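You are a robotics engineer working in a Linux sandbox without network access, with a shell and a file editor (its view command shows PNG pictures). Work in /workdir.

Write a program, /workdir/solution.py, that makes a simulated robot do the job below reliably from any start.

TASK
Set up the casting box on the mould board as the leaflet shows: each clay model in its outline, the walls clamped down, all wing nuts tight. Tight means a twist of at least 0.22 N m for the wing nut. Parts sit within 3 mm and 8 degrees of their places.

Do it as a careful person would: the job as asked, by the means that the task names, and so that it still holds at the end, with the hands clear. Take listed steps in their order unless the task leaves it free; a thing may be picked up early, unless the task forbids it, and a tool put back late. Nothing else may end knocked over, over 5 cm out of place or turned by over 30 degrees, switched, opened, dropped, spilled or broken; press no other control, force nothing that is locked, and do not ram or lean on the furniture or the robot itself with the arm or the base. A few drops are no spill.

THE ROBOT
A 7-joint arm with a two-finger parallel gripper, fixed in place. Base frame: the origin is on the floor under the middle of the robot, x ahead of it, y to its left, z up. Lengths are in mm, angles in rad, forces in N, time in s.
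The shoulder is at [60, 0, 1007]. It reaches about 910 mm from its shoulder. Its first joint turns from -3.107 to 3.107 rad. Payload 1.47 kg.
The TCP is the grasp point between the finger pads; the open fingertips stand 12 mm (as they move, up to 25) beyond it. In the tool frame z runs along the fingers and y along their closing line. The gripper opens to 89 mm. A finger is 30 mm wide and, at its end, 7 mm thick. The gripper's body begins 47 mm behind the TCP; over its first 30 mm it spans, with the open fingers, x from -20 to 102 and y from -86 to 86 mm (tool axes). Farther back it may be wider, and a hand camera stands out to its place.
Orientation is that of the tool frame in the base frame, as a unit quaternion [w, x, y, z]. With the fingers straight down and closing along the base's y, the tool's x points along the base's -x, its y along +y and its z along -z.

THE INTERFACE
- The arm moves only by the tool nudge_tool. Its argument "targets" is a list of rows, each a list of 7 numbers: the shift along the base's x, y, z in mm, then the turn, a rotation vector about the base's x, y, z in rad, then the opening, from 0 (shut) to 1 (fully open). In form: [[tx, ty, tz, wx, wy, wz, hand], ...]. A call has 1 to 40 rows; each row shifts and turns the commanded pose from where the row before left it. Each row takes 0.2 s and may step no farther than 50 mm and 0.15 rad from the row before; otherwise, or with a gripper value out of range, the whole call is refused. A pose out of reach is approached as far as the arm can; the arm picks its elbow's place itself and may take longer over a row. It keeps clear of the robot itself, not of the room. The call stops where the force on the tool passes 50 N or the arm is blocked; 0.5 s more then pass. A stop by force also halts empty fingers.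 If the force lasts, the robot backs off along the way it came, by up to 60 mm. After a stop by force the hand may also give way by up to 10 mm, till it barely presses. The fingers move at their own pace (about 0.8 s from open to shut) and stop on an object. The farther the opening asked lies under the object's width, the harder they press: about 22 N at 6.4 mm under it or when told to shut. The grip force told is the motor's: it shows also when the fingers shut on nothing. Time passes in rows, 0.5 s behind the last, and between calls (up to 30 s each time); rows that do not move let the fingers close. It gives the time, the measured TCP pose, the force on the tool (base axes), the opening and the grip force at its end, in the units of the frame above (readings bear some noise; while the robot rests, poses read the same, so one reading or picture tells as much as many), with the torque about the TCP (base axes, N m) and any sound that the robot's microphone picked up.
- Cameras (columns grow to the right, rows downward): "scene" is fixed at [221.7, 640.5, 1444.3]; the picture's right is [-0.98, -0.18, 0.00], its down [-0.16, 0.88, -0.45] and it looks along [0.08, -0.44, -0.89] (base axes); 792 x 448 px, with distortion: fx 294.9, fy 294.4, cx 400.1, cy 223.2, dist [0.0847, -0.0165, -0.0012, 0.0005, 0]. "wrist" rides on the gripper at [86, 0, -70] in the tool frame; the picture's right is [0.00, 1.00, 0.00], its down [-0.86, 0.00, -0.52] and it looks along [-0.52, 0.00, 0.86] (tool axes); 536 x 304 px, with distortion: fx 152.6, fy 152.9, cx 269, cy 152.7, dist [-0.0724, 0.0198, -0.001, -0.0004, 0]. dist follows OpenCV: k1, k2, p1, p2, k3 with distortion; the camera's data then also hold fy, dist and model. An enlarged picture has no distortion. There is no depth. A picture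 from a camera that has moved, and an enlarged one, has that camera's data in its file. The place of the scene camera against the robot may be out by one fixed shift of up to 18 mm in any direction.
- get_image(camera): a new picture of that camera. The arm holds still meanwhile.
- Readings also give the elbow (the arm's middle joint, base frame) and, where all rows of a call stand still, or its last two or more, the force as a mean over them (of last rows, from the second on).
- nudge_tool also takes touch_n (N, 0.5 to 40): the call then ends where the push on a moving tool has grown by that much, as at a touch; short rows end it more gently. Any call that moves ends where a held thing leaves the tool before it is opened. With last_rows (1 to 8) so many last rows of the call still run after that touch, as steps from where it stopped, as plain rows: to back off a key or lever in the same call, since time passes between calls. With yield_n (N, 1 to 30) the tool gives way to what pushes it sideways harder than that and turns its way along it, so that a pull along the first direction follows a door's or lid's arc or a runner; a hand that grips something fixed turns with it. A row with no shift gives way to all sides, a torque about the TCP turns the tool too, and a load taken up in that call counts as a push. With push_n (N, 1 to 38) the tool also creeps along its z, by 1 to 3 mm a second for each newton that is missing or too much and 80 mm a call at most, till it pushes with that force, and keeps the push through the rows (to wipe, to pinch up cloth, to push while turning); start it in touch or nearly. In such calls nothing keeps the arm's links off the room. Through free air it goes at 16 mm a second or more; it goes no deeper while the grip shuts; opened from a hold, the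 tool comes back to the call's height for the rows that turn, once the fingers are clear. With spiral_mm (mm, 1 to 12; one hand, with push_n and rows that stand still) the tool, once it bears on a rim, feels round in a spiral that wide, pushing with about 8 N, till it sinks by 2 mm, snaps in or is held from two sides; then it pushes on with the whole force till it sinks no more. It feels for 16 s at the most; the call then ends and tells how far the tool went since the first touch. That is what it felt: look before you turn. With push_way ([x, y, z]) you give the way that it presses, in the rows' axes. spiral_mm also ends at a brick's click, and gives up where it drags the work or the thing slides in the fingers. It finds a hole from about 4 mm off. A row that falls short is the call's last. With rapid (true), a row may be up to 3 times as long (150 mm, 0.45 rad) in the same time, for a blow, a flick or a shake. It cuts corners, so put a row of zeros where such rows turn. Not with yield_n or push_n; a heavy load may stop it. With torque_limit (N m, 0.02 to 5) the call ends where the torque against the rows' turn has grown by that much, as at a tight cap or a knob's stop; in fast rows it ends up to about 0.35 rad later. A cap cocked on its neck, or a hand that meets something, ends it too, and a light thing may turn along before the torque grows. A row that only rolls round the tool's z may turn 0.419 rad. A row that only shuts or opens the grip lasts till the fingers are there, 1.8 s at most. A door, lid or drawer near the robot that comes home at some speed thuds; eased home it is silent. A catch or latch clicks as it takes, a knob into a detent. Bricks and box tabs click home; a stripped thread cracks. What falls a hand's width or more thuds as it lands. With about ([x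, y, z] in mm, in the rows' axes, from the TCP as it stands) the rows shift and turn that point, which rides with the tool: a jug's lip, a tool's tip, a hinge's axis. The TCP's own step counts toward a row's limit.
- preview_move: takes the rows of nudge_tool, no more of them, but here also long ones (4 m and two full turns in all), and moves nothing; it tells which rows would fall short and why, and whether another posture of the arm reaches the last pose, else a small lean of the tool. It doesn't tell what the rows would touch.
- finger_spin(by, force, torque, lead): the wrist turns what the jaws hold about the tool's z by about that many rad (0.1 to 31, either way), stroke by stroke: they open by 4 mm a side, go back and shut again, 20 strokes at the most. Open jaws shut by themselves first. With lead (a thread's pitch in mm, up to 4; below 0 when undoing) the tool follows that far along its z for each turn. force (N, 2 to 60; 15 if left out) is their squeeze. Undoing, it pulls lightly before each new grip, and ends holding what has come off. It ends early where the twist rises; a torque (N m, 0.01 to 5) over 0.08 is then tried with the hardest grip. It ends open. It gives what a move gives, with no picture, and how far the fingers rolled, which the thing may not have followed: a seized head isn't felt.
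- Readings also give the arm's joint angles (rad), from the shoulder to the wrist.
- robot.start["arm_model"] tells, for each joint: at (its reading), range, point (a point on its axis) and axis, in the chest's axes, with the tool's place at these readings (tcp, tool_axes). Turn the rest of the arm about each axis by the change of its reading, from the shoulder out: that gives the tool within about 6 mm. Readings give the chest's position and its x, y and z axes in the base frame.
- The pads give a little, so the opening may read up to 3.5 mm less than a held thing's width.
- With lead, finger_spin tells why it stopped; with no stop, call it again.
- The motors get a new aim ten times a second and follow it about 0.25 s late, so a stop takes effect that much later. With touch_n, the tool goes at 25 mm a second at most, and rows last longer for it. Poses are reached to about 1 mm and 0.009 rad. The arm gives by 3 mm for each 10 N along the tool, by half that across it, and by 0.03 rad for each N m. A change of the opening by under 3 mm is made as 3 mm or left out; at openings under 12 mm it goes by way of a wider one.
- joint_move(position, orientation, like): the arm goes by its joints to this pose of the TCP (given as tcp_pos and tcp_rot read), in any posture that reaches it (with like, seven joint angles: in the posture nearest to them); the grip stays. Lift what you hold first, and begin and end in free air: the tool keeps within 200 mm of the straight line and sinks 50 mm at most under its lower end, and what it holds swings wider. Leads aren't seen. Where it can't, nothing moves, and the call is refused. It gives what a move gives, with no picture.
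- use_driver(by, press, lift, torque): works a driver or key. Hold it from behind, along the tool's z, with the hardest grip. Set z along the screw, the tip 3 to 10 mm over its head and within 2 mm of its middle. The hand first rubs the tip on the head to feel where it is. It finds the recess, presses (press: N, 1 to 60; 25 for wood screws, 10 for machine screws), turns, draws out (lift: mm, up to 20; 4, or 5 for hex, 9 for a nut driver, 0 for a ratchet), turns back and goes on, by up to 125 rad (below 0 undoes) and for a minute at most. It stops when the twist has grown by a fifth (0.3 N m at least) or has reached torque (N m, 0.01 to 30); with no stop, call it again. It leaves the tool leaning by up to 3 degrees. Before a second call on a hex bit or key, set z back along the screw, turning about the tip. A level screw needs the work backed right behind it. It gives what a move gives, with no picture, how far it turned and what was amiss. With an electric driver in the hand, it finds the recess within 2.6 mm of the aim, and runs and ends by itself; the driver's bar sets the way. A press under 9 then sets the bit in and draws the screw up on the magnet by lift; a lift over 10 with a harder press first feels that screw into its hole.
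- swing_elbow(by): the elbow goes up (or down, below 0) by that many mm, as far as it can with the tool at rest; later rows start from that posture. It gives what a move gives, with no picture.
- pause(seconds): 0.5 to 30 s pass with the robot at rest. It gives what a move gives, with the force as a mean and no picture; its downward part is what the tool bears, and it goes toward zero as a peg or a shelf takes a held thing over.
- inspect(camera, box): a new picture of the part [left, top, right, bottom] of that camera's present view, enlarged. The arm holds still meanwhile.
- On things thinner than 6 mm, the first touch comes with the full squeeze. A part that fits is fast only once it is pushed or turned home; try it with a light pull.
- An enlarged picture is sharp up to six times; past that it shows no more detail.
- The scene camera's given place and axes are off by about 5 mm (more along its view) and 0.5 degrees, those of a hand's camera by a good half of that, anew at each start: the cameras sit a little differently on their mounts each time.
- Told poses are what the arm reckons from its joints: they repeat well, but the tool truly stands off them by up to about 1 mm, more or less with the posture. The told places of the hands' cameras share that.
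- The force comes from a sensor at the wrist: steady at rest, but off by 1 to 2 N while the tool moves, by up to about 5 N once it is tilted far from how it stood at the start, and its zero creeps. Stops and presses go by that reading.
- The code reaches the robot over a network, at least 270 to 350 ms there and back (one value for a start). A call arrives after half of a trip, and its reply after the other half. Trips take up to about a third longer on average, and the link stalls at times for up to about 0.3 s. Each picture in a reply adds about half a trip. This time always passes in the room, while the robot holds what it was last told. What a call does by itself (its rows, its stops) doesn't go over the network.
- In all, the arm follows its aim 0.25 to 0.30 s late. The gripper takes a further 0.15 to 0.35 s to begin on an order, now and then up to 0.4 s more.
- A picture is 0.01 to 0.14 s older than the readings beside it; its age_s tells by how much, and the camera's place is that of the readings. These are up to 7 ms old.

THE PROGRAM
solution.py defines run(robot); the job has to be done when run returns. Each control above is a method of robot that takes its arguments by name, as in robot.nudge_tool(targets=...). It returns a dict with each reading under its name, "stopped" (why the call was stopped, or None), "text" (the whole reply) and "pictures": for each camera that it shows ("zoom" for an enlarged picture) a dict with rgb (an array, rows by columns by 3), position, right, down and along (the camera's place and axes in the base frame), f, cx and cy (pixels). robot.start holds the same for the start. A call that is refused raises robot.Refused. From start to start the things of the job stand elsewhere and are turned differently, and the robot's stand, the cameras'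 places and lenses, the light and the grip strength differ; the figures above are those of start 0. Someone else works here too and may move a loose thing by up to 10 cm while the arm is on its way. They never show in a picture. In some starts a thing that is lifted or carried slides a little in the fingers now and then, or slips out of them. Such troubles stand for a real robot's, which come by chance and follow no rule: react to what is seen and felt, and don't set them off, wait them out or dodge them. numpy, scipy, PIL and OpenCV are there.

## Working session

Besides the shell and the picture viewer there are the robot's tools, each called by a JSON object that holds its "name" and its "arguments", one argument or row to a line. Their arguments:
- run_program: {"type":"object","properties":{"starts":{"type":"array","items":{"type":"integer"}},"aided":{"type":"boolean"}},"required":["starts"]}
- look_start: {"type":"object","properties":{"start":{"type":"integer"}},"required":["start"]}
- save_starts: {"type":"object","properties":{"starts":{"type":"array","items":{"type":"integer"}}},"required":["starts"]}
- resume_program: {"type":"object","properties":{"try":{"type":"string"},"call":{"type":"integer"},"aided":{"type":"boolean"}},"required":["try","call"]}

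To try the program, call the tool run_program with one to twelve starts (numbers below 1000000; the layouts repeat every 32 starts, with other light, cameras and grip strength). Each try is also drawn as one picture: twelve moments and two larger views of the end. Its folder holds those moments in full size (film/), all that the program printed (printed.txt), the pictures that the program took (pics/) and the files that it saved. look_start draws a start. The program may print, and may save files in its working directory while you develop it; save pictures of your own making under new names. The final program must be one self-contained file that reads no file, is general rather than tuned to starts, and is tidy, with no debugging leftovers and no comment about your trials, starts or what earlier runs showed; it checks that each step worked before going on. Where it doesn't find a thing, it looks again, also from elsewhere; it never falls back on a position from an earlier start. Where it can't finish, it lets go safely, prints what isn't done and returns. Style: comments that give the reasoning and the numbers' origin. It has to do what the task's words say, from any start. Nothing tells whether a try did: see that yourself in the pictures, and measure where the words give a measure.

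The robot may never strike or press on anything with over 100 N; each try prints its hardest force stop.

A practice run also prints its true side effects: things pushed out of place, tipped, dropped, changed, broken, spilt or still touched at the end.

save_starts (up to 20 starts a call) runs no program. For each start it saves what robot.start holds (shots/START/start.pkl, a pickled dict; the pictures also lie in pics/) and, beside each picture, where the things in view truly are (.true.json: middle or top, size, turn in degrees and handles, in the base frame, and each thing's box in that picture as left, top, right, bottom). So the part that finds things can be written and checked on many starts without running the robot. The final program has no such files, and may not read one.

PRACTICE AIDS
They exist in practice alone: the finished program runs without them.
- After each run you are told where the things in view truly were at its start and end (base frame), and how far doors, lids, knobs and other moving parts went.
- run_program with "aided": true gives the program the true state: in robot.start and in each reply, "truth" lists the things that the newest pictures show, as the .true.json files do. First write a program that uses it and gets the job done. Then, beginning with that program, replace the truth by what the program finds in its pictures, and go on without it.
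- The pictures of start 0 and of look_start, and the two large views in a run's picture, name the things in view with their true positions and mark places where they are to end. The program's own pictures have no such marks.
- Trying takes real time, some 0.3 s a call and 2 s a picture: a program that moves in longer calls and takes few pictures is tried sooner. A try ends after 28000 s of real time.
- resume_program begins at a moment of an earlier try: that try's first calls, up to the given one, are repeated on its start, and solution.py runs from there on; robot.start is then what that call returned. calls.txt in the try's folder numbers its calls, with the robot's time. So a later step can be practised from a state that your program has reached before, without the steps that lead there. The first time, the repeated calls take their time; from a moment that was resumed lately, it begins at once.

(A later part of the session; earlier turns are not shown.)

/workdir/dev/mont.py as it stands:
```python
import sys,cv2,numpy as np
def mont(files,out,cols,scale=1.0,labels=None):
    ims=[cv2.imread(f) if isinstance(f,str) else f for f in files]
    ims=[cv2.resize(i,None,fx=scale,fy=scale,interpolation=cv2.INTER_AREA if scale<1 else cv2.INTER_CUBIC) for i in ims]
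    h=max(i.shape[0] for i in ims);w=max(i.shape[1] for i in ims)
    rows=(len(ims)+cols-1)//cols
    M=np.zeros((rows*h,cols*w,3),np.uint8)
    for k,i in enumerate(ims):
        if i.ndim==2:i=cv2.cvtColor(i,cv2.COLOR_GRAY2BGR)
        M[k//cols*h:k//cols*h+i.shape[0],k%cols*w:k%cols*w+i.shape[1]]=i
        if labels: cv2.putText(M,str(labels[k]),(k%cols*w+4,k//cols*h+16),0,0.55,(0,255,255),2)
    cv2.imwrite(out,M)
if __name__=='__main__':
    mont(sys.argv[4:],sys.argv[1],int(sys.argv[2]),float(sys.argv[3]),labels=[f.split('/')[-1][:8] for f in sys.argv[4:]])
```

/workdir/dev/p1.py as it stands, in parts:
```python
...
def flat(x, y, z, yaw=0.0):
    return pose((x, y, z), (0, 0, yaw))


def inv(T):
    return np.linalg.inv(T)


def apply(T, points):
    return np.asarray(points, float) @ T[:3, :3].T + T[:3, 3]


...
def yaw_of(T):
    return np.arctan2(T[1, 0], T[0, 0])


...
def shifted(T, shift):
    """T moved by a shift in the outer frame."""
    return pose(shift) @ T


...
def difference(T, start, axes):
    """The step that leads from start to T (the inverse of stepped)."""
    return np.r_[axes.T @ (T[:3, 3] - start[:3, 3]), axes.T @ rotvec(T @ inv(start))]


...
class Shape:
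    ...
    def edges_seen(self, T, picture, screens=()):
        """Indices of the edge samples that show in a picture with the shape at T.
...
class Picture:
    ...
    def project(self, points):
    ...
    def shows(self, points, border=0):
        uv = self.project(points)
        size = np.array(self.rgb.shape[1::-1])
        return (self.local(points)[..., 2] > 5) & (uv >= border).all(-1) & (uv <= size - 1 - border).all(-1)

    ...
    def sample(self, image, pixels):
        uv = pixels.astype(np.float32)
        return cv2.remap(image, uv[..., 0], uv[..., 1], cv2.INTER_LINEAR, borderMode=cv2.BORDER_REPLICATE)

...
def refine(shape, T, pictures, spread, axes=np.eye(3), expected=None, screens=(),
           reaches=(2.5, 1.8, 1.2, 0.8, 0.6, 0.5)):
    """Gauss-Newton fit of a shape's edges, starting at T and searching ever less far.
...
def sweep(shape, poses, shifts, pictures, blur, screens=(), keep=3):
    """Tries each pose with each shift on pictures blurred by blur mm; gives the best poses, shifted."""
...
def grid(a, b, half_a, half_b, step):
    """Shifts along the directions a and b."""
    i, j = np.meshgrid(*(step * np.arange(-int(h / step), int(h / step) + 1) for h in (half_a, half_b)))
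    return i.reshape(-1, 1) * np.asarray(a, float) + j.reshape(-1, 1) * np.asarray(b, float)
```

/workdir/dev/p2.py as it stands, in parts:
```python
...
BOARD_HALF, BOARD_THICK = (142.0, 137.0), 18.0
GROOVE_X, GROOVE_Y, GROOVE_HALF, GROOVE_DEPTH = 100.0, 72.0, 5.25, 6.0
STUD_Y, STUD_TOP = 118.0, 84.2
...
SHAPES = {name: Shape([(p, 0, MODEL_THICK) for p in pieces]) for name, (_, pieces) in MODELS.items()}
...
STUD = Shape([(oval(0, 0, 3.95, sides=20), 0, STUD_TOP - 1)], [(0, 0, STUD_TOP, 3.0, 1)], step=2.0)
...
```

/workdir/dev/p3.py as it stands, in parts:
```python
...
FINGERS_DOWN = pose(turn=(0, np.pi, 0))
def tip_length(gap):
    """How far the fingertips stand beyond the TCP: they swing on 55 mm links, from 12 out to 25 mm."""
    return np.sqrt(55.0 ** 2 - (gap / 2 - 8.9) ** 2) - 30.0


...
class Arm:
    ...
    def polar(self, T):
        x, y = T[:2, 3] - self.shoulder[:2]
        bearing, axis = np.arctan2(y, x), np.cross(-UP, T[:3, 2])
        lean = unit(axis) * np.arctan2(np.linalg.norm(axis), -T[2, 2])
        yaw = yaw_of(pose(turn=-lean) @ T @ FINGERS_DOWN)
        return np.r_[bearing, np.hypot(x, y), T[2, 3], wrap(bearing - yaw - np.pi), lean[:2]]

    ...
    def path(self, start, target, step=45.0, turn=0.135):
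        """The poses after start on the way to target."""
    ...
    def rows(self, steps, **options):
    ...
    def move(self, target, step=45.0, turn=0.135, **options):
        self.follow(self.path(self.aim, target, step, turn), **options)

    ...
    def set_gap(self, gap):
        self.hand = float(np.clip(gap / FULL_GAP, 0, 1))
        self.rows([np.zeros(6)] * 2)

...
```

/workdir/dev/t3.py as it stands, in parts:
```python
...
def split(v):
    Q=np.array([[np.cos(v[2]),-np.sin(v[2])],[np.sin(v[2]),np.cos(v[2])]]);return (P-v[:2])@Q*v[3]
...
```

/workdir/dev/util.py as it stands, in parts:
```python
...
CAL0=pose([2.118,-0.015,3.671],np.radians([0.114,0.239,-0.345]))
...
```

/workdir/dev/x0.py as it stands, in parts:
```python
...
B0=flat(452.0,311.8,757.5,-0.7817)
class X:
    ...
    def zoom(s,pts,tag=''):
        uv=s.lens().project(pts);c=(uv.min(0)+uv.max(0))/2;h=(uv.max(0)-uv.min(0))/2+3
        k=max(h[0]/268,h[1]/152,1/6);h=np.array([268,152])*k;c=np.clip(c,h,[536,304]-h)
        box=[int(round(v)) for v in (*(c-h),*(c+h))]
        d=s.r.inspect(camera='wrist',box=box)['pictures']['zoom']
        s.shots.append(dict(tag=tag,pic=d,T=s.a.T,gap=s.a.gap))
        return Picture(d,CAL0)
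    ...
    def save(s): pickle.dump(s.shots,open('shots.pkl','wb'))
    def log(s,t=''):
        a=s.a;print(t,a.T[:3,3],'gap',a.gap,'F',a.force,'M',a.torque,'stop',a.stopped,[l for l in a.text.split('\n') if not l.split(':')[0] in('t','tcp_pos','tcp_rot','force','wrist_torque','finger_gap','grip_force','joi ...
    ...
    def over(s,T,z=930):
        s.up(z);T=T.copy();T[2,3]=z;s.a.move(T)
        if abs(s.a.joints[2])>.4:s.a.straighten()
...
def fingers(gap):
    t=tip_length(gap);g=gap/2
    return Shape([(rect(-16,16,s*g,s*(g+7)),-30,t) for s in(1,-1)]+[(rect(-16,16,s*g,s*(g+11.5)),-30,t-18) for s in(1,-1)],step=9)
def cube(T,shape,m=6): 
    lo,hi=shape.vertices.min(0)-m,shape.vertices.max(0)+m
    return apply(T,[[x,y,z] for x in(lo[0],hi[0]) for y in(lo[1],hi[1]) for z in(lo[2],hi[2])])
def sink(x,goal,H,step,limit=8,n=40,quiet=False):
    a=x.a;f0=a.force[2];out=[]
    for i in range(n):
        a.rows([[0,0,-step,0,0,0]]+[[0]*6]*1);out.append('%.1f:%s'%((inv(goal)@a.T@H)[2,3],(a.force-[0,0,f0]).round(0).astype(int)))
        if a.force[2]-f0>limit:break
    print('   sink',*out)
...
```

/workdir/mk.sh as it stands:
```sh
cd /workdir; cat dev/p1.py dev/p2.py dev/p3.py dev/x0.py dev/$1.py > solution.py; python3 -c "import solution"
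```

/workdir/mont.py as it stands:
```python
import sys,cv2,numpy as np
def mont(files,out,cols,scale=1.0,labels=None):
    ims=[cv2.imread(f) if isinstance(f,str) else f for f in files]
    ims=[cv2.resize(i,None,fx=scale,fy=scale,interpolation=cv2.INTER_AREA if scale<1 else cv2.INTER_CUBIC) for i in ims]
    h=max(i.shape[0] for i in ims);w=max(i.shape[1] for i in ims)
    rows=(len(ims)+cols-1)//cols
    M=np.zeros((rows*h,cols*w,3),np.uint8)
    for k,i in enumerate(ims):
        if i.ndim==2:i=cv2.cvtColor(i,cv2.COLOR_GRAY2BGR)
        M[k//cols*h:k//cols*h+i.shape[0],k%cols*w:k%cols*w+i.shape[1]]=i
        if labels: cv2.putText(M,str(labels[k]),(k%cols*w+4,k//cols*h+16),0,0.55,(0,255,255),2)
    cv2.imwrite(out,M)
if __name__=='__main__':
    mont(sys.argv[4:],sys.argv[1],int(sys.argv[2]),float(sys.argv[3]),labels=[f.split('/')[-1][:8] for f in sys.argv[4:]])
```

```bash
cd /workdir && head -14 runs/010_start0/printed.txt | cut -c1-400; ls runs/010_start0/pics; python3 mont.py pics/m.png 3 0.9 $(ls runs/010_start0/pics/*.png | tail -12)
```

```text
['stopped', 'text', 't', 'tcp_pos', 'tcp_rot', 'force', 'mean force', 'wrist_torque', 'finger_gap', 'grip_force', 'joint angles', 'elbow', "joints allow a turn about the tool's z of", 'chest position', 'chest axes', 'pictures', 'arm_model']
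err [-0.3  0.4  0.   0.  -0.   0. ]
washer [599.68 163.37 739.31] 1.0
err [-0.3 -0.1  0.1  0.  -0.   0. ]
grip [599.4 163.3 766.1] gap 22.0 F [-0.3 -0.4 -0.6] M [ 0.06 -0.04  0.  ] stop None []
err [-0.3 -0.7 -0.6  0.1 -0.3  1.8]
inhand [-0.21  0.02  0.26 -0.21  1.77 -0.  ] 1.0 97
err [ 0.3 -0.5 -0.7  0.1 -0.3  1.8]
touch [606.3 324.9 841.7] gap 22.0 F [-0.1 -0.4  0. ] M [ 0.05 -0.02  0.  ] stop stopped in row 18: the force on the tool changed by as much as was asked; the commanded pose now lies on the row's line, as far along as the tool got ["stopped in row 18: the force on the tool changed by as much as was asked; the commanded pose now lies on the row's line, as far along as the tool got"]
[ 0.24 -0.24 -0.85]
rest [606.4 324.9 841.7] gap 22.0 F [ 0.2 -0.3 -0.3] M [0.03 0.02 0.  ] stop None []
up2 [606.3 325.  844.1] gap 22.0 F [-0.3 -0.4 -0.5] M [ 0.05 -0.05 -0.02] stop None []
err [-0.1 -0.3  0.1 -0.  -0.  -0. ]
err [-0.8 -0.2  0.  -2.  -0.   0.4]
258_zoom.json
258_zoom.png
265_zoom.json
265_zoom.png
273_zoom.json
273_zoom.png
278_zoom.json
278_zoom.png
286_zoom.json
286_zoom.png
293_zoom.json
293_zoom.png
299_zoom.json
299_zoom.png
304_zoom.json
304_zoom.png
310_zoom.json
310_zoom.png
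312_zoom.json
312_zoom.png
314_zoom.json
314_zoom.png
318_zoom.json
318_zoom.png
```

View /workdir/pics/m.png

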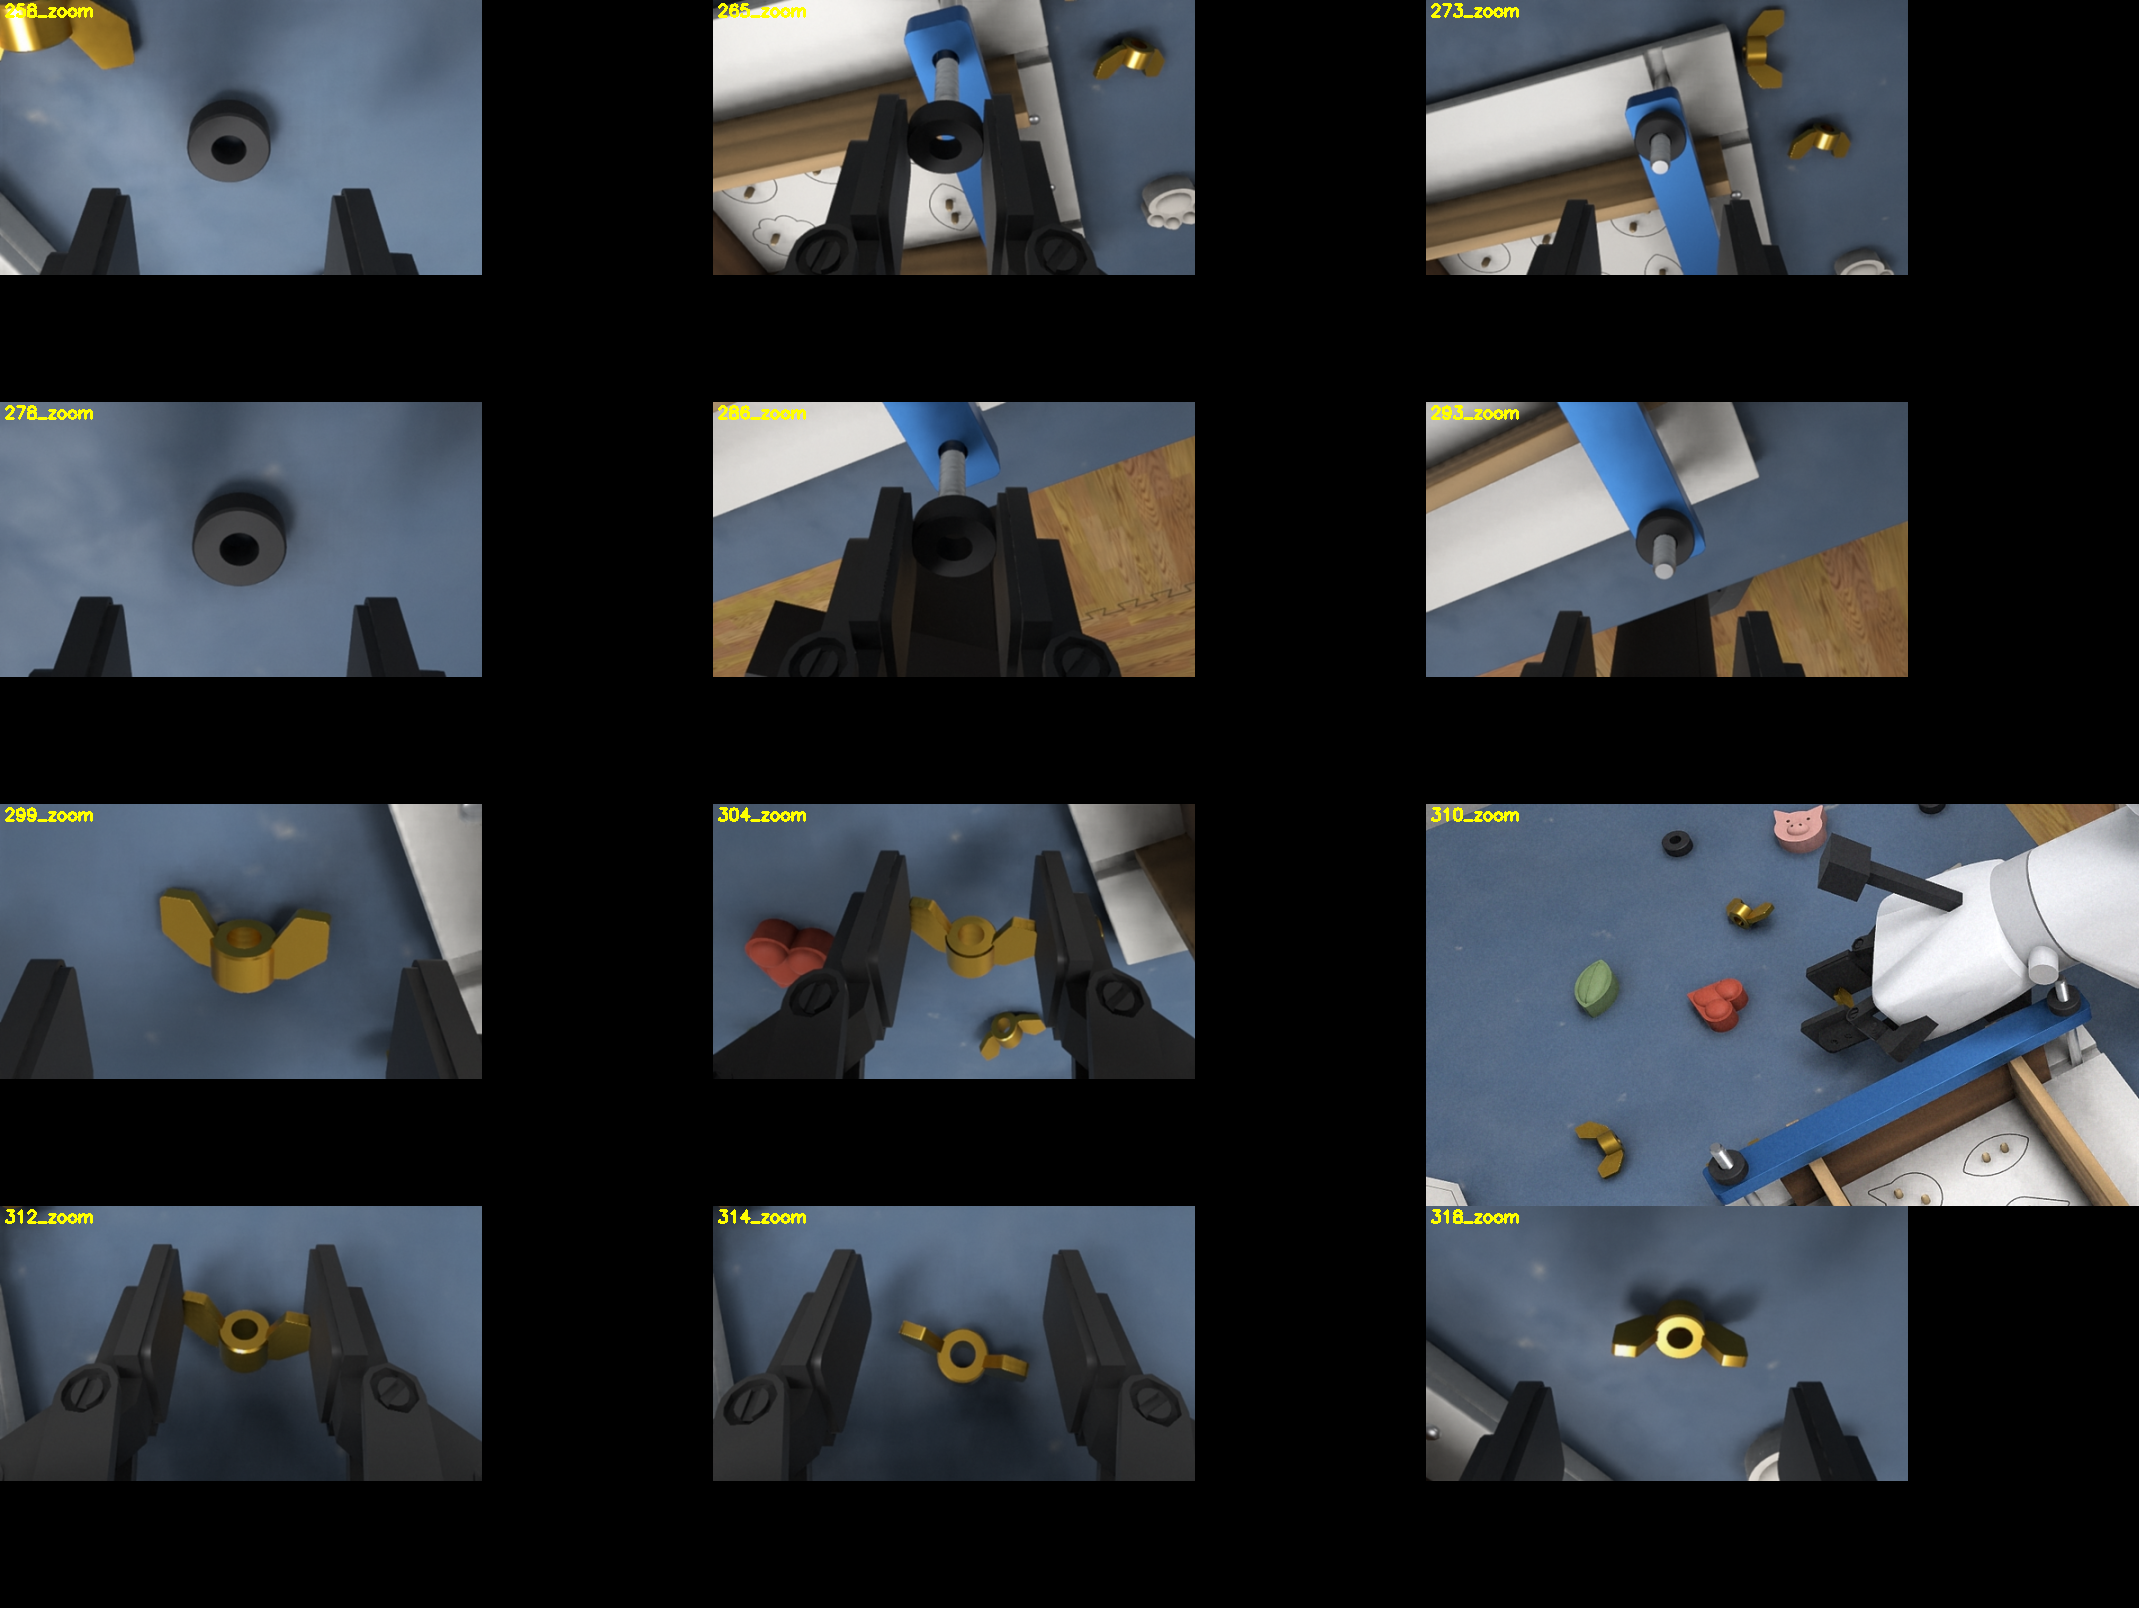

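```bash
cd /workdir && tail -2 runs/010_start0/calls.txt; cat > dev/e3.py <<'E'
def D(A,B): return (difference(A,B,np.eye(3))*[1,1,1,1000,1000,1000]).round(1)
def run(robot):
    x=X(robot);a=x.a
    sh=SHAPES['nut'];N=flat(a.T[0,3],a.T[1,3],739.3,yaw_of(a.T)+np.pi/2)
    p=x.zoom(cube(N,sh,20),'nu')
    c=sweep(sh,[N@flat(0,0,0,d) for d in np.arange(-.6,.6,.1)],grid((1,0,0),(0,1,0),14,14,1),[p],1,keep=3)
    f=max([refine(sh,T,[p],[5,5,.4,.01,.01,.3],screens=[(fingers(a.gap),a.T)]) for T in c],key=lambda f:f.support);print('nut',f.T[:3,3],yaw_of(f.T),f.support);N=f.T
    N=flat(N[0,3],N[1,3],739.3,yaw_of(N));G=N@flat(0,0,5+tip_length(41),np.pi/2)@FINGERS_DOWN
    if abs(a.polar(G)[3])>1.6:G=G@flat(0,0,0,np.pi)
    a.move(shifted(G,(0,0,20)),step=12);a.move(G,step=8);x.log('at');a.set_gap(0);x.log('grip');H=inv(a.T)@N
    a.move(shifted(a.aim,(0,0,30)),step=10)
    goal=B0@flat(100,118,STUD_TOP);goal=goal@flat(0,0,0,min(np.arange(0,6.28,.1),key=lambda k:abs(a.polar(goal@flat(0,0,0,k)@inv(H))[3]+2.8)))
    x.over(goal@inv(H),900);a.move(shifted(goal@inv(H),(0,0,8)),step=12);print('err',D(a.T,a.aim))
    p=x.zoom(cube(a.T@H,sh,14),'nh');Tt=p.told@inv(x.mount)
    f=refine(sh,Tt@H,[p],[2,1,1,.05,.1,.1],axes=Tt[:3,:3],screens=[(fingers(a.gap+2),Tt)]);print('inhand',difference(f.T,Tt@H,Tt[:3,:3])*[1,1,1,57,57,57],f.support,f.count)
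    H=inv(Tt)@f.T
    a.move(shifted(goal@inv(H),(0,0,4)),step=2);print('err',D(a.T,a.aim))
    sink(x,goal,H,1,limit=5)
    x.zoom(cube(a.T@H,sh,14),'nh')
    for i in range(14):
        a.rows([[0,0,0,0,0,-0.4]]+[[0]*6]*1);print(i,'%.2f'%a.joints[6],(inv(goal)@a.T@H)[:3,3],a.force,a.torque,a.stopped)
    x.zoom(cube(a.T@H,sh,14),'nh')
    x.save()
E
sh mk.sh e3
```

```text
273 476.0 s nudge_tool
274 476.4 s inspect
```

{"name": "resume_program", "arguments": {
  "try": "010_start0",
  "call": 318
}}

```text
refused: call: 1 to 274 in that try
```

{"name": "resume_program", "arguments": {
  "try": "010_start0",
  "call": 274
}}

```text
start 0: the program ran to its end; ended at 542 s after 45 calls; force stops 0; side effects: mb nut is still touched; picture: runs/011_start0/film.png
truly, at the start (base frame, mm): owl model middle [584.0, 12.0, 749.0], turned 142.0 degrees; bear model middle [745.0, -110.0, 749.0], turned -47.0 degrees; pig model middle [723.0, -30.0, 748.0], turned -159.0 degrees; paw model middle [540.0, 106.0, 748.0], turned 149.0 degrees; heart model middle [720.0, 152.0, 748.0], turned 90.0 degrees; leaf model middle [812.0, 155.0, 748.0], turned 11.0 degrees; long mould wall middle [217.0, 506.0, 772.0], turned -22.0 degrees; short mould wall middle [183.0, 421.0, 772.0], turned -22.0 degrees; clamp bar middle [394.0, 695.0, 746.0], turned -40.0 degrees; long mould wall middle [234.0, 549.0, 772.0], turned -22.0 degrees; short mould wall middle [200.0, 464.0, 772.0], turned -22.0 degrees; clamp bar middle [328.0, 671.0, 746.0], turned -42.0 degrees; thick washer middle [601.0, 162.0, 744.0], turned -74.0 degrees; thick washer middle [631.0, -85.0, 744.0], turned 66.0 degrees; thick washer middle [663.0, 25.0, 744.0], turned -113.0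 degrees; thick washer middle [816.0, 2.0, 744.0], turned -112.0 degrees
truly, at the end (base frame, mm): owl model middle [584.0, 12.0, 749.0], turned 142.0 degrees; bear model middle [745.0, -110.0, 749.0], turned -47.0 degrees; pig model middle [723.0, -30.0, 748.0], turned -159.0 degrees; paw model middle [540.0, 106.0, 748.0], turned 149.0 degrees; heart model middle [720.0, 152.0, 748.0], turned 90.0 degrees; leaf model middle [812.0, 155.0, 748.0], turned 11.0 degrees; long mould wall middle [402.0, 261.0, 778.0], turned 135.0 degrees; short mould wall middle [382.0, 382.0, 778.0], turned -135.0 degrees; clamp bar middle [394.0, 695.0, 746.0], turned -40.0 degrees; long mould wall middle [504.0, 362.0, 778.0], turned 135.0 degrees; short mould wall middle [524.0, 241.0, 778.0], turned -135.0 degrees; clamp bar middle [524.0, 241.0, 810.0], turned 45.0 degrees; thick washer middle [607.0, 324.0, 820.0], turned -62.0 degrees; thick washer middle [631.0, -85.0, 744.0], turned 66.0 degrees; thick washer middle [440.0, 157.0, 820.0], turned -93.0 degrees; wing nut middle [744.0, 287.0, 748.0], turned 135.0 degrees
nut [604.7  161.14 739.31] 1.548693932052355 0.9692307692307692
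at [605.8 161.  767.6] gap 56.4 F [-0.2 -0.5 -0.7] M [ 0.08 -0.04 -0.01] stop None []
grip [605.7 161.  767.7] gap 41.2 F [-0.1 -0.7 -0.8] M [ 0.09 -0.02  0.  ] stop None []
err [-0.8  0.5 -0.4 -4.  -0.2  2.5]
inhand [-0.11  0.26 -0.24  0.15 -0.31  0.18] 0.8806584362139918 243
err [-0.6  0.2 -0.3  1.6  2.8 -0.7]
   sink 2.6:[ 0 -1  0] 1.7:[ 0 -1  0] 0.4:[ 0 -1  0] -0.4:[ 0 -1  0] -1.8:[ 0 -1  0] -1.7:[ 0 -1  0] -3.0:[ 0 -1  0] -4.2:[ 0 -1  0] -5.2:[0 0 0] -6.4:[0 0 0] -7.7:[0 0 0] -8.5:[ 0 -1  0] -9.6:[ 0 -1  0] -10.5:[ 0 -3  0] -10.5:[-1 -4  2] -10.5:[-1 -4  3] -10.5:[-2 -4  5] -10.5:[-3 -5  6]
0 -2.42 [  0.39  -0.33 -10.67] [-2.5 -4.5  5.1] [-0.03  0.09  0.03] None
1 -2.05 [  0.1   -0.46 -10.57] [-2.  -2.9  4.7] [-0.04  0.09  0.02] None
2 -1.69 [  0.13  -0.51 -10.67] [ 1.7 -2.   2.5] [0.04 0.11 0.02] None
3 -1.31 [  0.11  -0.16 -10.97] [ 0.7 -1.9  2.5] [0.   0.05 0.03] None
4 -0.94 [  0.15  -0.13 -11.07] [ 1.8 -1.8  2.9] [0.07 0.13 0.04] None
5 -0.58 [  0.56  -0.07 -10.97] [ 3.  -1.4  1.9] [0.2  0.13 0.04] None
6 -0.21 [  0.68  -0.03 -11.07] [ 3.5 -1.1  1.6] [0.15 0.03 0.01] None
7 0.17 [  0.62  -0.12 -11.37] [ 2.  -2.3  2.5] [-0.01 -0.1   0.03] None
8 0.53 [  0.73  -0.18 -11.47] [ 2.3 -2.4  2.5] [ 0.07 -0.14  0.03] None
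9 0.91 [  0.78  -0.24 -11.87] [ 1.4 -4.   3. ] [ 0.08 -0.1   0.02] None
10 1.29 [  0.91  -0.33 -11.97] [ 3.2 -3.1  0.8] [ 0.05 -0.16 -0.01] None
11 1.65 [  0.78  -0.03 -11.97] [ 2.1 -3.4  1.5] [ 0.04 -0.16  0.01] None
12 2.03 [  0.77  -0.08 -12.07] [-0.9 -4.1  2.2] [-0.08 -0.22  0.02] None
13 2.41 [  0.72  -0.12 -12.27] [ 0.6 -4.2  2.2] [-0.02 -0.07  0.01] None
```

```bash
cd /workdir; tail -2 runs/011_start0/calls.txt; cat > dev/e4.py <<'E'
def run(robot):
    x=X(robot);a=x.a;a.hand=0
    sh=SHAPES['nut'];goal=B0@flat(100,118,STUD_TOP)
    def st(t): print(t,'%.2f'%a.joints[6],(inv(goal)@a.T)[:3,3],a.gap,a.force,a.torque,(a.stopped or '')[:150])
    st('start')
    turn=0
    for k in range(12):
        a.set_gap(52);a.rows([[0,0,0,0,0,np.pi/8]]*8+[[0]*6]*2);st('back');a.set_gap(0);st('shut')
        a.rows([[0,0,-1/8,0,0,-np.pi/8]]*8+[[0]*6]*2,torque_limit=0.12);st('fwd')
        if a.stopped:break
    x.zoom(cube(goal@flat(0,0,-18),sh,14),'nh')
    for k in range(14):
        a.rows([[0,0,0,0,0,-.05]]+[[0]*6]*2);st('small')
        if abs(a.torque[2])>.5:break
    x.zoom(cube(goal@flat(0,0,-18),sh,14),'nh')
    a.set_gap(52);st('open');a.move(shifted(a.T,(0,0,40)))
    x.zoom(cube(goal@flat(0,0,-18),sh,14),'nh')
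    x.save()
E
sh mk.sh e4
```

```text
318 541.5 s nudge_tool
319 541.9 s inspect
```

{"name": "resume_program", "arguments": {
  "try": "011_start0",
  "call": 319
}}

```text
start 0: the program ran to its end; ended at 695 s after 67 calls; force stops 0; side effects: none; picture: runs/012_start0/film.png
truly, at the start (base frame, mm): owl model middle [584.0, 12.0, 749.0], turned 142.0 degrees; bear model middle [745.0, -110.0, 749.0], turned -47.0 degrees; pig model middle [723.0, -30.0, 748.0], turned -159.0 degrees; paw model middle [540.0, 106.0, 748.0], turned 149.0 degrees; heart model middle [720.0, 152.0, 748.0], turned 90.0 degrees; leaf model middle [812.0, 155.0, 748.0], turned 11.0 degrees; long mould wall middle [217.0, 506.0, 772.0], turned -22.0 degrees; short mould wall middle [183.0, 421.0, 772.0], turned -22.0 degrees; clamp bar middle [394.0, 695.0, 746.0], turned -40.0 degrees; long mould wall middle [234.0, 549.0, 772.0], turned -22.0 degrees; short mould wall middle [200.0, 464.0, 772.0], turned -22.0 degrees; clamp bar middle [328.0, 671.0, 746.0], turned -42.0 degrees; thick washer middle [601.0, 162.0, 744.0], turned -74.0 degrees; thick washer middle [631.0, -85.0, 744.0], turned 66.0 degrees; thick washer middle [663.0, 25.0, 744.0], turned -113.0 degrees; thick washer middle [816.0, 2.0, 744.0], turned -112.0 degrees
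truly, at the end (base frame, mm): owl model middle [584.0, 12.0, 749.0], turned 142.0 degrees; bear model middle [745.0, -110.0, 749.0], turned -47.0 degrees; pig model middle [723.0, -30.0, 748.0], turned -159.0 degrees; paw model middle [540.0, 106.0, 748.0], turned 149.0 degrees; long mould wall middle [402.0, 260.0, 778.0], turned 135.0 degrees; short mould wall middle [382.0, 382.0, 778.0], turned -135.0 degrees; clamp bar middle [394.0, 695.0, 746.0], turned -40.0 degrees; long mould wall middle [504.0, 362.0, 778.0], turned 135.0 degrees; short mould wall middle [523.0, 241.0, 779.0], turned -135.0 degrees; clamp bar middle [523.0, 241.0, 813.0], turned 45.0 degrees; thick washer middle [607.0, 325.0, 819.0], turned -62.0 degrees; thick washer middle [631.0, -85.0, 744.0], turned 66.0 degrees; thick washer middle [440.0, 158.0, 828.0], turned -93.0 degrees; thick washer middle [816.0, 2.0, 744.0], turned -112.0 degrees; wing nut middle [744.0, 287.0, 748.0], turned 135.0 degrees; wing nut middle [649.0, 283.0, 748.0], turned 32.0 degrees
 5.2 -1.2 -1.3] [ 0.1  -0.02  0.03] 
back -0.48 [-0.92 -0.77  8.8 ] 52.1 [ 0.  -0.3 -1.4] [ 0.03  0.   -0.01] 
shut -0.48 [ 0.56 -0.85  9.3 ] 41.2 [ 2.3 -1.7 -1.5] [ 0.02 -0.11 -0.01] 
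fwd 2.43 [ 0.49 -0.21  8.5 ] 41.2 [ 6.  -1.  -0.9] [0.18 0.05 0.01] 
back -0.48 [-1.14 -1.41  8.4 ] 52.1 [-0.2 -0.6 -1.3] [ 0.09 -0.04  0.  ] 
shut -0.48 [ 0.35 -1.2   8.6 ] 41.2 [ 2.5 -0.7 -1.2] [-0.03 -0.16 -0.01] 
fwd 2.44 [0.56 0.14 7.9 ] 41.2 [ 4.8 -0.7 -1.3] [ 0.01 -0.16  0.03] 
back -0.47 [-0.86 -1.13  7.7 ] 52.1 [-0.2 -0.5 -1.1] [ 0.06 -0.03  0.  ] 
shut -0.47 [ 0.35 -1.06  7.7 ] 41.2 [ 2.6 -1.  -1. ] [0.06 0.01 0.  ] 
fwd 2.44 [0.49 0.07 7.2 ] 41.2 [ 6.3 -0.4 -1.1] [0.14 0.03 0.03] 
back -0.47 [-1.35 -1.48  6.9 ] 52.1 [ 0.  -0.4 -1. ] [ 0.06 -0.01 -0.01] 
shut -0.47 [ 0.13 -1.27  7.  ] 41.2 [ 2.3 -1.1 -1.1] [ 0.06 -0.03  0.02] 
fwd 2.44 [ 0.7 -0.   6.5] 41.2 [ 5.8 -0.7 -1.1] [ 0.01 -0.19  0.03] 
back -0.47 [-1.14 -1.83  5.8 ] 52.1 [-0.2 -0.6 -1.2] [ 0.08 -0.02  0.  ] 
shut -0.47 [ 0.49 -1.77  6.1 ] 41.2 [ 1.8 -2.1 -1.3] [ 0.07 -0.01  0.01] 
fwd 2.44 [0.42 0.14 5.2 ] 41.2 [ 6.8  0.6 -1.1] [0.26 0.05 0.04] 
back -0.47 [-1.35 -1.48  5.2 ] 52.1 [-0.1 -0.5 -1.3] [ 0.06  0.   -0.01] 
shut -0.47 [ 0.28 -1.27  5.7 ] 41.2 [ 2.5 -1.8  0.2] [ 0.07 -0.07  0.  ] 
fwd 0.37 [-0.64 -1.34  5.  ] 34.4 [ 1.2  0.9 -0.9] [ 0.09  0.1  -0.08] stopped in row 4: the torque grew by the amount asked; the commanded pose is now the measured one
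small 0.41 [-0.79 -1.62  5.8 ] 16.3 [-0.2 -0.5  1.3] [ 0.03 -0.01  0.02] 
small 0.46 [-0.86 -1.55  5.8 ] 16.3 [-0.3 -0.2  1.7] [-0.01 -0.01  0.03] 
small 0.51 [-0.86 -1.55  5.7 ] 16.3 [-0.3 -0.9  1.4] [ 0.05 -0.03  0.04] 
small 0.55 [-0.86 -1.41  5.7 ] 16.3 [ 0.1 -0.8  1.6] [0.01 0.02 0.05] 
small 0.60 [-0.79 -1.34  5.7 ] 16.3 [-0.1 -0.2  1.4] [-0.02  0.02  0.05] 
small 0.65 [-0.78 -1.2   5.7 ] 16.3 [-0.1 -0.8  1.3] [0.1  0.05 0.05] 
small 0.69 [-0.78 -1.2   5.7 ] 16.3 [-0.3 -0.8  1.8] [ 0.06 -0.02  0.04] 
small 0.74 [-0.86 -1.13  5.7 ] 16.3 [ 0.2 -0.9  1.4] [0.02 0.05 0.05] 
small 0.79 [-0.93 -1.06  5.7 ] 16.3 [-0.1 -0.9  1.4] [0.07 0.01 0.04] 
small 0.83 [-0.85 -0.99  5.6 ] 16.3 [0.6 1.4 1. ] [0.08 0.03 0.04] 
small 0.88 [-0.85 -0.99  6.1 ] 16.3 [0.4 2.3 1. ] [0.03 0.03 0.05] 
small 0.93 [-0.78 -0.92  6.1 ] 16.3 [0.6 2.4 0.9] [0.04 0.   0.06] 
small 0.97 [-0.78 -0.92  6.1 ] 16.3 [0.6 2.6 1.3] [0.01 0.   0.06] 
small 1.02 [-0.71 -0.85  6.1 ] 16.3 [0.  2.  1.4] [ 0.06 -0.02  0.07] 
open 1.02 [-0.64 -1.48  5.3 ] 51.7 [-0.1 -0.5 -1.4] [ 0.06 -0.02  0.  ]
```

```bash
cd /workdir && head -24 runs/012_start0/printed.txt | cut -c1-200; python3 mont.py pics/m.png 3 1.0 $(ls runs/012_start0/pics/*.png | tail -3) $(ls runs/011_start0/pics/*.png | tail -3)
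```

```text
start 2.41 [ 0.84 -1.56 16.  ] 41.2 [ 0.5 -4.4  2.3] [-0.04 -0.07  0.02] 
back -0.51 [-1.   -1.13 13.7 ] 52.1 [-0.1 -0.6 -1. ] [ 0.07 -0.01 -0.01] 
shut -0.51 [ 0.42 -0.99 14.6 ] 41.2 [ 2.2 -1.8  0.7] [-0.03 -0.14 -0.01] 
fwd 2.41 [ 0.49 -0.35 13.7 ] 41.2 [ 6.2 -0.2  0. ] [0.15 0.08 0.03] 
back -0.50 [-1.21 -1.62 12.8 ] 52.1 [-0.1 -0.5 -0.8] [ 0.07 -0.01 -0.01] 
shut -0.50 [ 0.13 -1.13 13.5 ] 41.2 [ 2.6 -1.7 -1.1] [ 0.1  -0.02  0.01] 
fwd 2.43 [ 0.49  0.07 12.7 ] 41.2 [ 5.2 -0.3 -0.9] [ 0.1  -0.2   0.03] 
back -0.49 [-1.49 -1.05 12.1 ] 52.1 [-0.3 -0.9 -0.9] [ 0.12 -0.04  0.  ] 
shut -0.49 [ 0.35 -1.06 12.8 ] 41.2 [ 2.5 -1.  -0.9] [-0.05 -0.19 -0.04] 
fwd 2.43 [ 0.42 -0.28 11.8 ] 41.2 [ 6.2 -0.4 -0.8] [0.15 0.03 0.03] 
back -0.50 [-1.42 -0.98 11.8 ] 52.1 [-0.2 -0.4 -0.9] [ 0.06 -0.03  0.  ] 
shut -0.49 [ 0.21 -0.92 12.1 ] 41.2 [ 2.2 -1.6  0.6] [ 0.07 -0.01  0.02] 
fwd 2.43 [ 0.56 -0.14 11.3 ] 41.2 [ 5.  -0.7 -0.7] [ 0.05 -0.2   0.04] 
back -0.48 [-0.64 -1.06 11.1 ] 52.1 [-0.4 -0.5 -1.3] [ 0.08 -0.05  0.  ] 
shut -0.48 [ 0.56 -1.13 11.3 ] 41.2 [ 2.4 -1.6  0.3] [ 0.02 -0.11  0.02] 
fwd 2.43 [ 0.35 -0.21 10.5 ] 41.2 [ 5.8 -0.9 -0.9] [ 0.13 -0.01  0.01] 
back -0.48 [-1.7  -1.12  9.5 ] 52.1 [-0.2 -0.7 -0.8] [ 0.09 -0.02 -0.01] 
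shut -0.48 [ 0.21 -1.06 10.1 ] 41.2 [ 2.9 -1.1 -1.2] [0.07 0.02 0.  ] 
fwd 2.44 [ 0.49 -0.07  9.5 ] 41.2 [ 5.2 -1.2 -1.3] [ 0.1  -0.02  0.03] 
back -0.48 [-0.92 -0.77  8.8 ] 52.1 [ 0.  -0.3 -1.4] [ 0.03  0.   -0.01] 
shut -0.48 [ 0.56 -0.85  9.3 ] 41.2 [ 2.3 -1.7 -1.5] [ 0.02 -0.11 -0.01] 
fwd 2.43 [ 0.49 -0.21  8.5 ] 41.2 [ 6.  -1.  -0.9] [0.18 0.05 0.01] 
back -0.48 [-1.14 -1.41  8.4 ] 52.1 [-0.2 -0.6 -1.3] [ 0.09 -0.04  0.  ] 
shut -0.48 [ 0.35 -1.2   8.6 ] 41.2 [ 2.5 -0.7 -1.2] [-0.03 -0.16 -0.01] 
```

View /workdir/pics/m.png

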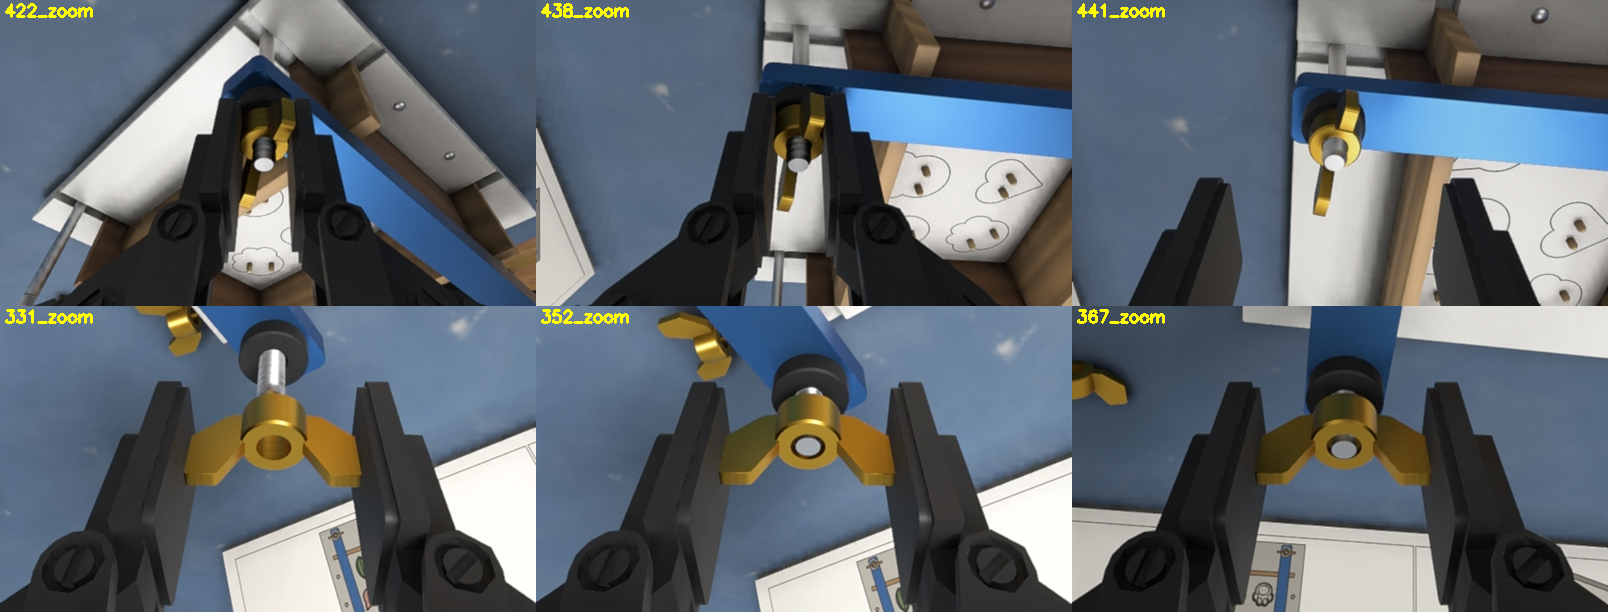

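```bash
cd /workdir && tail -8 runs/012_start0/calls.txt; cat > dev/e5.py <<'E'
def run(robot):
    x=X(robot);a=x.a;a.hand=0
    sh=SHAPES['nut'];goal=B0@flat(100,118,STUD_TOP)
    def st(t): print(t,'%.2f'%a.joints[6],a.gap,a.force,a.torque[2],(a.stopped or '')[:150],[l for l in a.text.split('\n') if 'sound' in l or 'crack' in l])
    st('start')
    for j in range(2):
      for k in range(20):
        a.rows([[0,0,0,0,0,-.1]]+[[0]*6]*2);st('s')
        if abs(a.torque[2])>.9 or a.joints[6]>2.9:break
      x.zoom(cube(goal@flat(0,0,-18),sh,14),'nh')
      if abs(a.torque[2])>.9:break
      a.set_gap(52);st('open');a.rows([[0,0,0,0,0,np.pi/8]]*8+[[0]*6]*2);st('back');a.set_gap(0);st('shut')
    a.set_gap(52);st('open');a.move(shifted(a.T,(0,0,40)))
    x.zoom(cube(goal@flat(0,0,-18),sh,14),'nh')
    x.save()
E
sh mk.sh e5; cat > dev/t9.py <<'E'
from util import *
exec(open('dev/p2.py').read())
B0=flat(452.0,311.8,757.5,-0.7817)
S=pickle.load(open('runs/012_start0/shots.pkl','rb'));p=Picture(S[-1]['pic'],CAL0);sh=SHAPES['nut'];g=B0@flat(100,118,66)
c=sweep(sh,[g@flat(0,0,0,k) for k in np.arange(0,3.14,.1)],np.array([[0,0,z] for z in np.arange(-5,5,.5)]),[p],1)
for T in c:
    f=refine(sh,T,[p],[.3,.3,4,.01,.01,.3],screens=[(STUD,B0@flat(100,118,0))]);print((inv(g)@f.T)[:3,3],f.support)
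E
python3 dev/t9.py
```

```text
379 686.2 s nudge_tool
380 687.7 s nudge_tool
381 689.2 s nudge_tool
382 690.8 s nudge_tool
383 691.1 s inspect
384 693.2 s nudge_tool
385 694.7 s nudge_tool
386 695.0 s inspect
[ 0.13 -0.31 -1.58] 0.8256880733944955
[ 0.15 -0.29 -1.51] 0.8394495412844036
[ 0.09  0.12 -1.44] 0.45064377682403434
```

{"name": "resume_program", "arguments": {
  "try": "012_start0",
  "call": 383
}}

```text
start 0: the program ran to its end; ended at 716 s after 17 calls; force stops 0; side effects: none; picture: runs/013_start0/film.png
truly, at the start (base frame, mm): owl model middle [584.0, 12.0, 749.0], turned 142.0 degrees; bear model middle [745.0, -110.0, 749.0], turned -47.0 degrees; pig model middle [723.0, -30.0, 748.0], turned -159.0 degrees; paw model middle [540.0, 106.0, 748.0], turned 149.0 degrees; heart model middle [720.0, 152.0, 748.0], turned 90.0 degrees; leaf model middle [812.0, 155.0, 748.0], turned 11.0 degrees; long mould wall middle [217.0, 506.0, 772.0], turned -22.0 degrees; short mould wall middle [183.0, 421.0, 772.0], turned -22.0 degrees; clamp bar middle [394.0, 695.0, 746.0], turned -40.0 degrees; long mould wall middle [234.0, 549.0, 772.0], turned -22.0 degrees; short mould wall middle [200.0, 464.0, 772.0], turned -22.0 degrees; clamp bar middle [328.0, 671.0, 746.0], turned -42.0 degrees; thick washer middle [601.0, 162.0, 744.0], turned -74.0 degrees; thick washer middle [631.0, -85.0, 744.0], turned 66.0 degrees; thick washer middle [663.0, 25.0, 744.0], turned -113.0 degrees; thick washer middle [816.0, 2.0, 744.0], turned -112.0 degrees
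truly, at the end (base frame, mm): owl model middle [584.0, 12.0, 749.0], turned 142.0 degrees; bear model middle [745.0, -110.0, 749.0], turned -47.0 degrees; pig model middle [723.0, -30.0, 748.0], turned -159.0 degrees; paw model middle [540.0, 106.0, 748.0], turned 149.0 degrees; heart model middle [720.0, 152.0, 748.0], turned 90.0 degrees; leaf model middle [812.0, 155.0, 748.0], turned 11.0 degrees; long mould wall middle [402.0, 260.0, 778.0], turned 135.0 degrees; short mould wall middle [382.0, 382.0, 778.0], turned -135.0 degrees; clamp bar middle [394.0, 695.0, 746.0], turned -40.0 degrees; long mould wall middle [504.0, 362.0, 778.0], turned 135.0 degrees; short mould wall middle [523.0, 240.0, 779.0], turned -135.0 degrees; clamp bar middle [523.0, 241.0, 814.0], turned 45.0 degrees; thick washer middle [607.0, 325.0, 819.0], turned -62.0 degrees; thick washer middle [631.0, -85.0, 744.0], turned 66.0 degrees; thick washer middle [439.0, 158.0, 829.0], turned -93.0 degrees; wing nut middle [744.0, 287.0, 748.0], turned 135.0 degrees
start 1.02 16.3 [0.6 2.4 1.6] 0.07  []
s 1.11 16.3 [2.9 3.  0.7] 0.07  []
s 1.21 16.3 [2.7 3.  0.7] 0.05  []
s 1.30 16.3 [3.1 3.3 0.6] 0.05  []
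s 1.39 16.3 [2.1 3.4 0.4] 0.04  []
s 1.48 16.3 [2.5 3.  0.3] 0.05  []
s 1.57 16.7 [2.3 2.2 1.1] 0.1  []
s 1.66 16.7 [2.4 1.3 0.9] 0.09  []
s 1.76 16.7 [2.6 0.4 1. ] 0.06  []
s 1.85 16.7 [ 2.6 -0.6  1.2] 0.01  []
s 1.95 16.3 [ 2.  -1.7  1.7] 0.06  []
s 2.04 16.7 [ 0.9 -2.1  2.5] 0.11  []
s 2.12 17.7 [ 5.1 -1.2  1.1] 0.54  []
s 2.20 20.7 [ 3.7 -1.2  0.9] 1.07  []
open 2.18 52.1 [ 0.2 -0.2 -1.2] -0.01  []
```

```bash
cd /workdir && cat > dev/p4.py <<'E'


# ---------------------------------------------------------------------------
# Finding the board, and calibrating the hand camera on it.
# ---------------------------------------------------------------------------
TABLE_HEIGHTS = (700.0, 720.0, 740.0, 760.0, 780.0)    # what work tables measure; the board tells the true one


def plan_view(picture, image, frame, half, step):
    """The image as it lies on the xy plane of a frame, and which of its cells are in view."""
    x, y = np.meshgrid(*(np.arange(-h, h + 0.01, step) for h in half))
    points = apply(frame, np.dstack([x, y, 0 * x]))
    return picture.sample(image, picture.project(points)), picture.shows(points)


def spot_board(picture, around):
    """The best match of a white plate with four grey grooves in a wide picture: (correlation, pose)."""
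    step, half, reach = 4.0, 212.0, 1000.0
    whiteness = np.sqrt(picture.rgb.min(2).astype(np.float32))
    x, y = np.meshgrid(*[np.arange(-half, half + 0.01, step / 2)] * 2)
    best = (-1.0, None)
    for z in TABLE_HEIGHTS:
        view, seen = plan_view(picture, whiteness, flat(*around[:2], z + BOARD_THICK), (reach, reach), step)
        view = np.where(seen, view, np.median(whiteness)).astype(np.float32)
        for yaw in np.radians(np.arange(0, 180, 4)):
            u, v = np.abs(x * np.cos(yaw) + y * np.sin(yaw)), np.abs(y * np.cos(yaw) - x * np.sin(yaw))
            beyond = np.maximum(u - BOARD_HALF[0], v - BOARD_HALF[1])
            groove = (np.abs(u - GROOVE_X) < GROOVE_HALF) | (np.abs(v - GROOVE_Y) < GROOVE_HALF)
            plate, area = (a[::2, ::2].astype(np.float32) for a in
                           (cv2.GaussianBlur((beyond < 0) * (1 - 0.5 * groove), (0, 0), 1), beyond < 14))
            plate = (plate - plate[area > 0].mean()) * area
            match, mean, square = (cv2.filter2D(a, -1, k) for a, k in
                                   ((view, plate), (view, area / area.sum()), (view * view, area / area.sum())))
            match /= np.linalg.norm(plate) * np.sqrt(area.sum() * (square - mean * mean).clip(1))
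            _, score, _, cell = cv2.minMaxLoc(match)
            if score > best[0]:
                best = score, flat(*(around[:2] + step * np.array(cell) - reach), z + BOARD_THICK, yaw)
    return best
E
cat > dev/all.py <<'E'
import pickle,sys,json,glob,time,os
_here=os.path.dirname(os.path.abspath(__file__))
for _f in sorted(glob.glob(_here+'/p[0-9].py')): exec(compile(open(_f).read(),_f,'exec'))
from mont import mont
np.set_printoptions(precision=2,suppress=True,linewidth=200)
def draw(pic,items,screens=(),k=2,crop=None):
    im=cv2.resize(pic.rgb[...,::-1],None,fx=k,fy=k,interpolation=cv2.INTER_CUBIC)
    for sh,T in items:
        s=sh.edges_seen(T,pic,screens)
        for u in (pic.project(apply(T,sh.point[s]))+.5)*k-.5: cv2.circle(im,(int(round(u[0])),int(round(u[1]))),1 if k>1 else 0,(0,255,0),-1)
    if crop: im=im[:,crop[0]*k:crop[1]*k]
    return im
def truth(n):
    out={}
    for f in glob.glob('shots/%d/pics/*.true.json'%n):
        for t in json.load(open(f))['things']: out[(t['name'],tuple(t['centre']))]=t
    return list(out.values())
E
cat > dev/t10.py <<'E'
from all import *
res={}
for n in range(20):
    d=pickle.load(open('shots/%d/start.pkl'%n,'rb'));sh=np.array(d['arm_model']['point'][0])+d['chest position']
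    o=[];t=time.time()
    for cam in('wrist','scene'):
        p=Picture(d['pictures'][cam],np.eye(4));s,B=spot_board(p,sh);o.append((s,B))
    print(n,sh,*['%.2f %s %.0f |'%(s,B[:3,3],np.degrees(yaw_of(B))) for s,B in o],'%.1fs'%(time.time()-t),'bearing %.0f r %.0f'%(np.degrees(np.arctan2(*(max(o,key=lambda a:a[0])[1][:2,3]-sh[:2])[::-1])),np.linalg.norm(max(o,key=lambda a:a[0])[1][:2,3]-sh[:2])))
    res[n]=max(o,key=lambda a:a[0])[1],sh
pickle.dump(res,open('dev/boards.pkl','wb'))
E
python3 dev/t10.py
```

```text
Still running in the background as job /tmp/bash_jobs.1000/8ea373756e5c (pid 2853).
```

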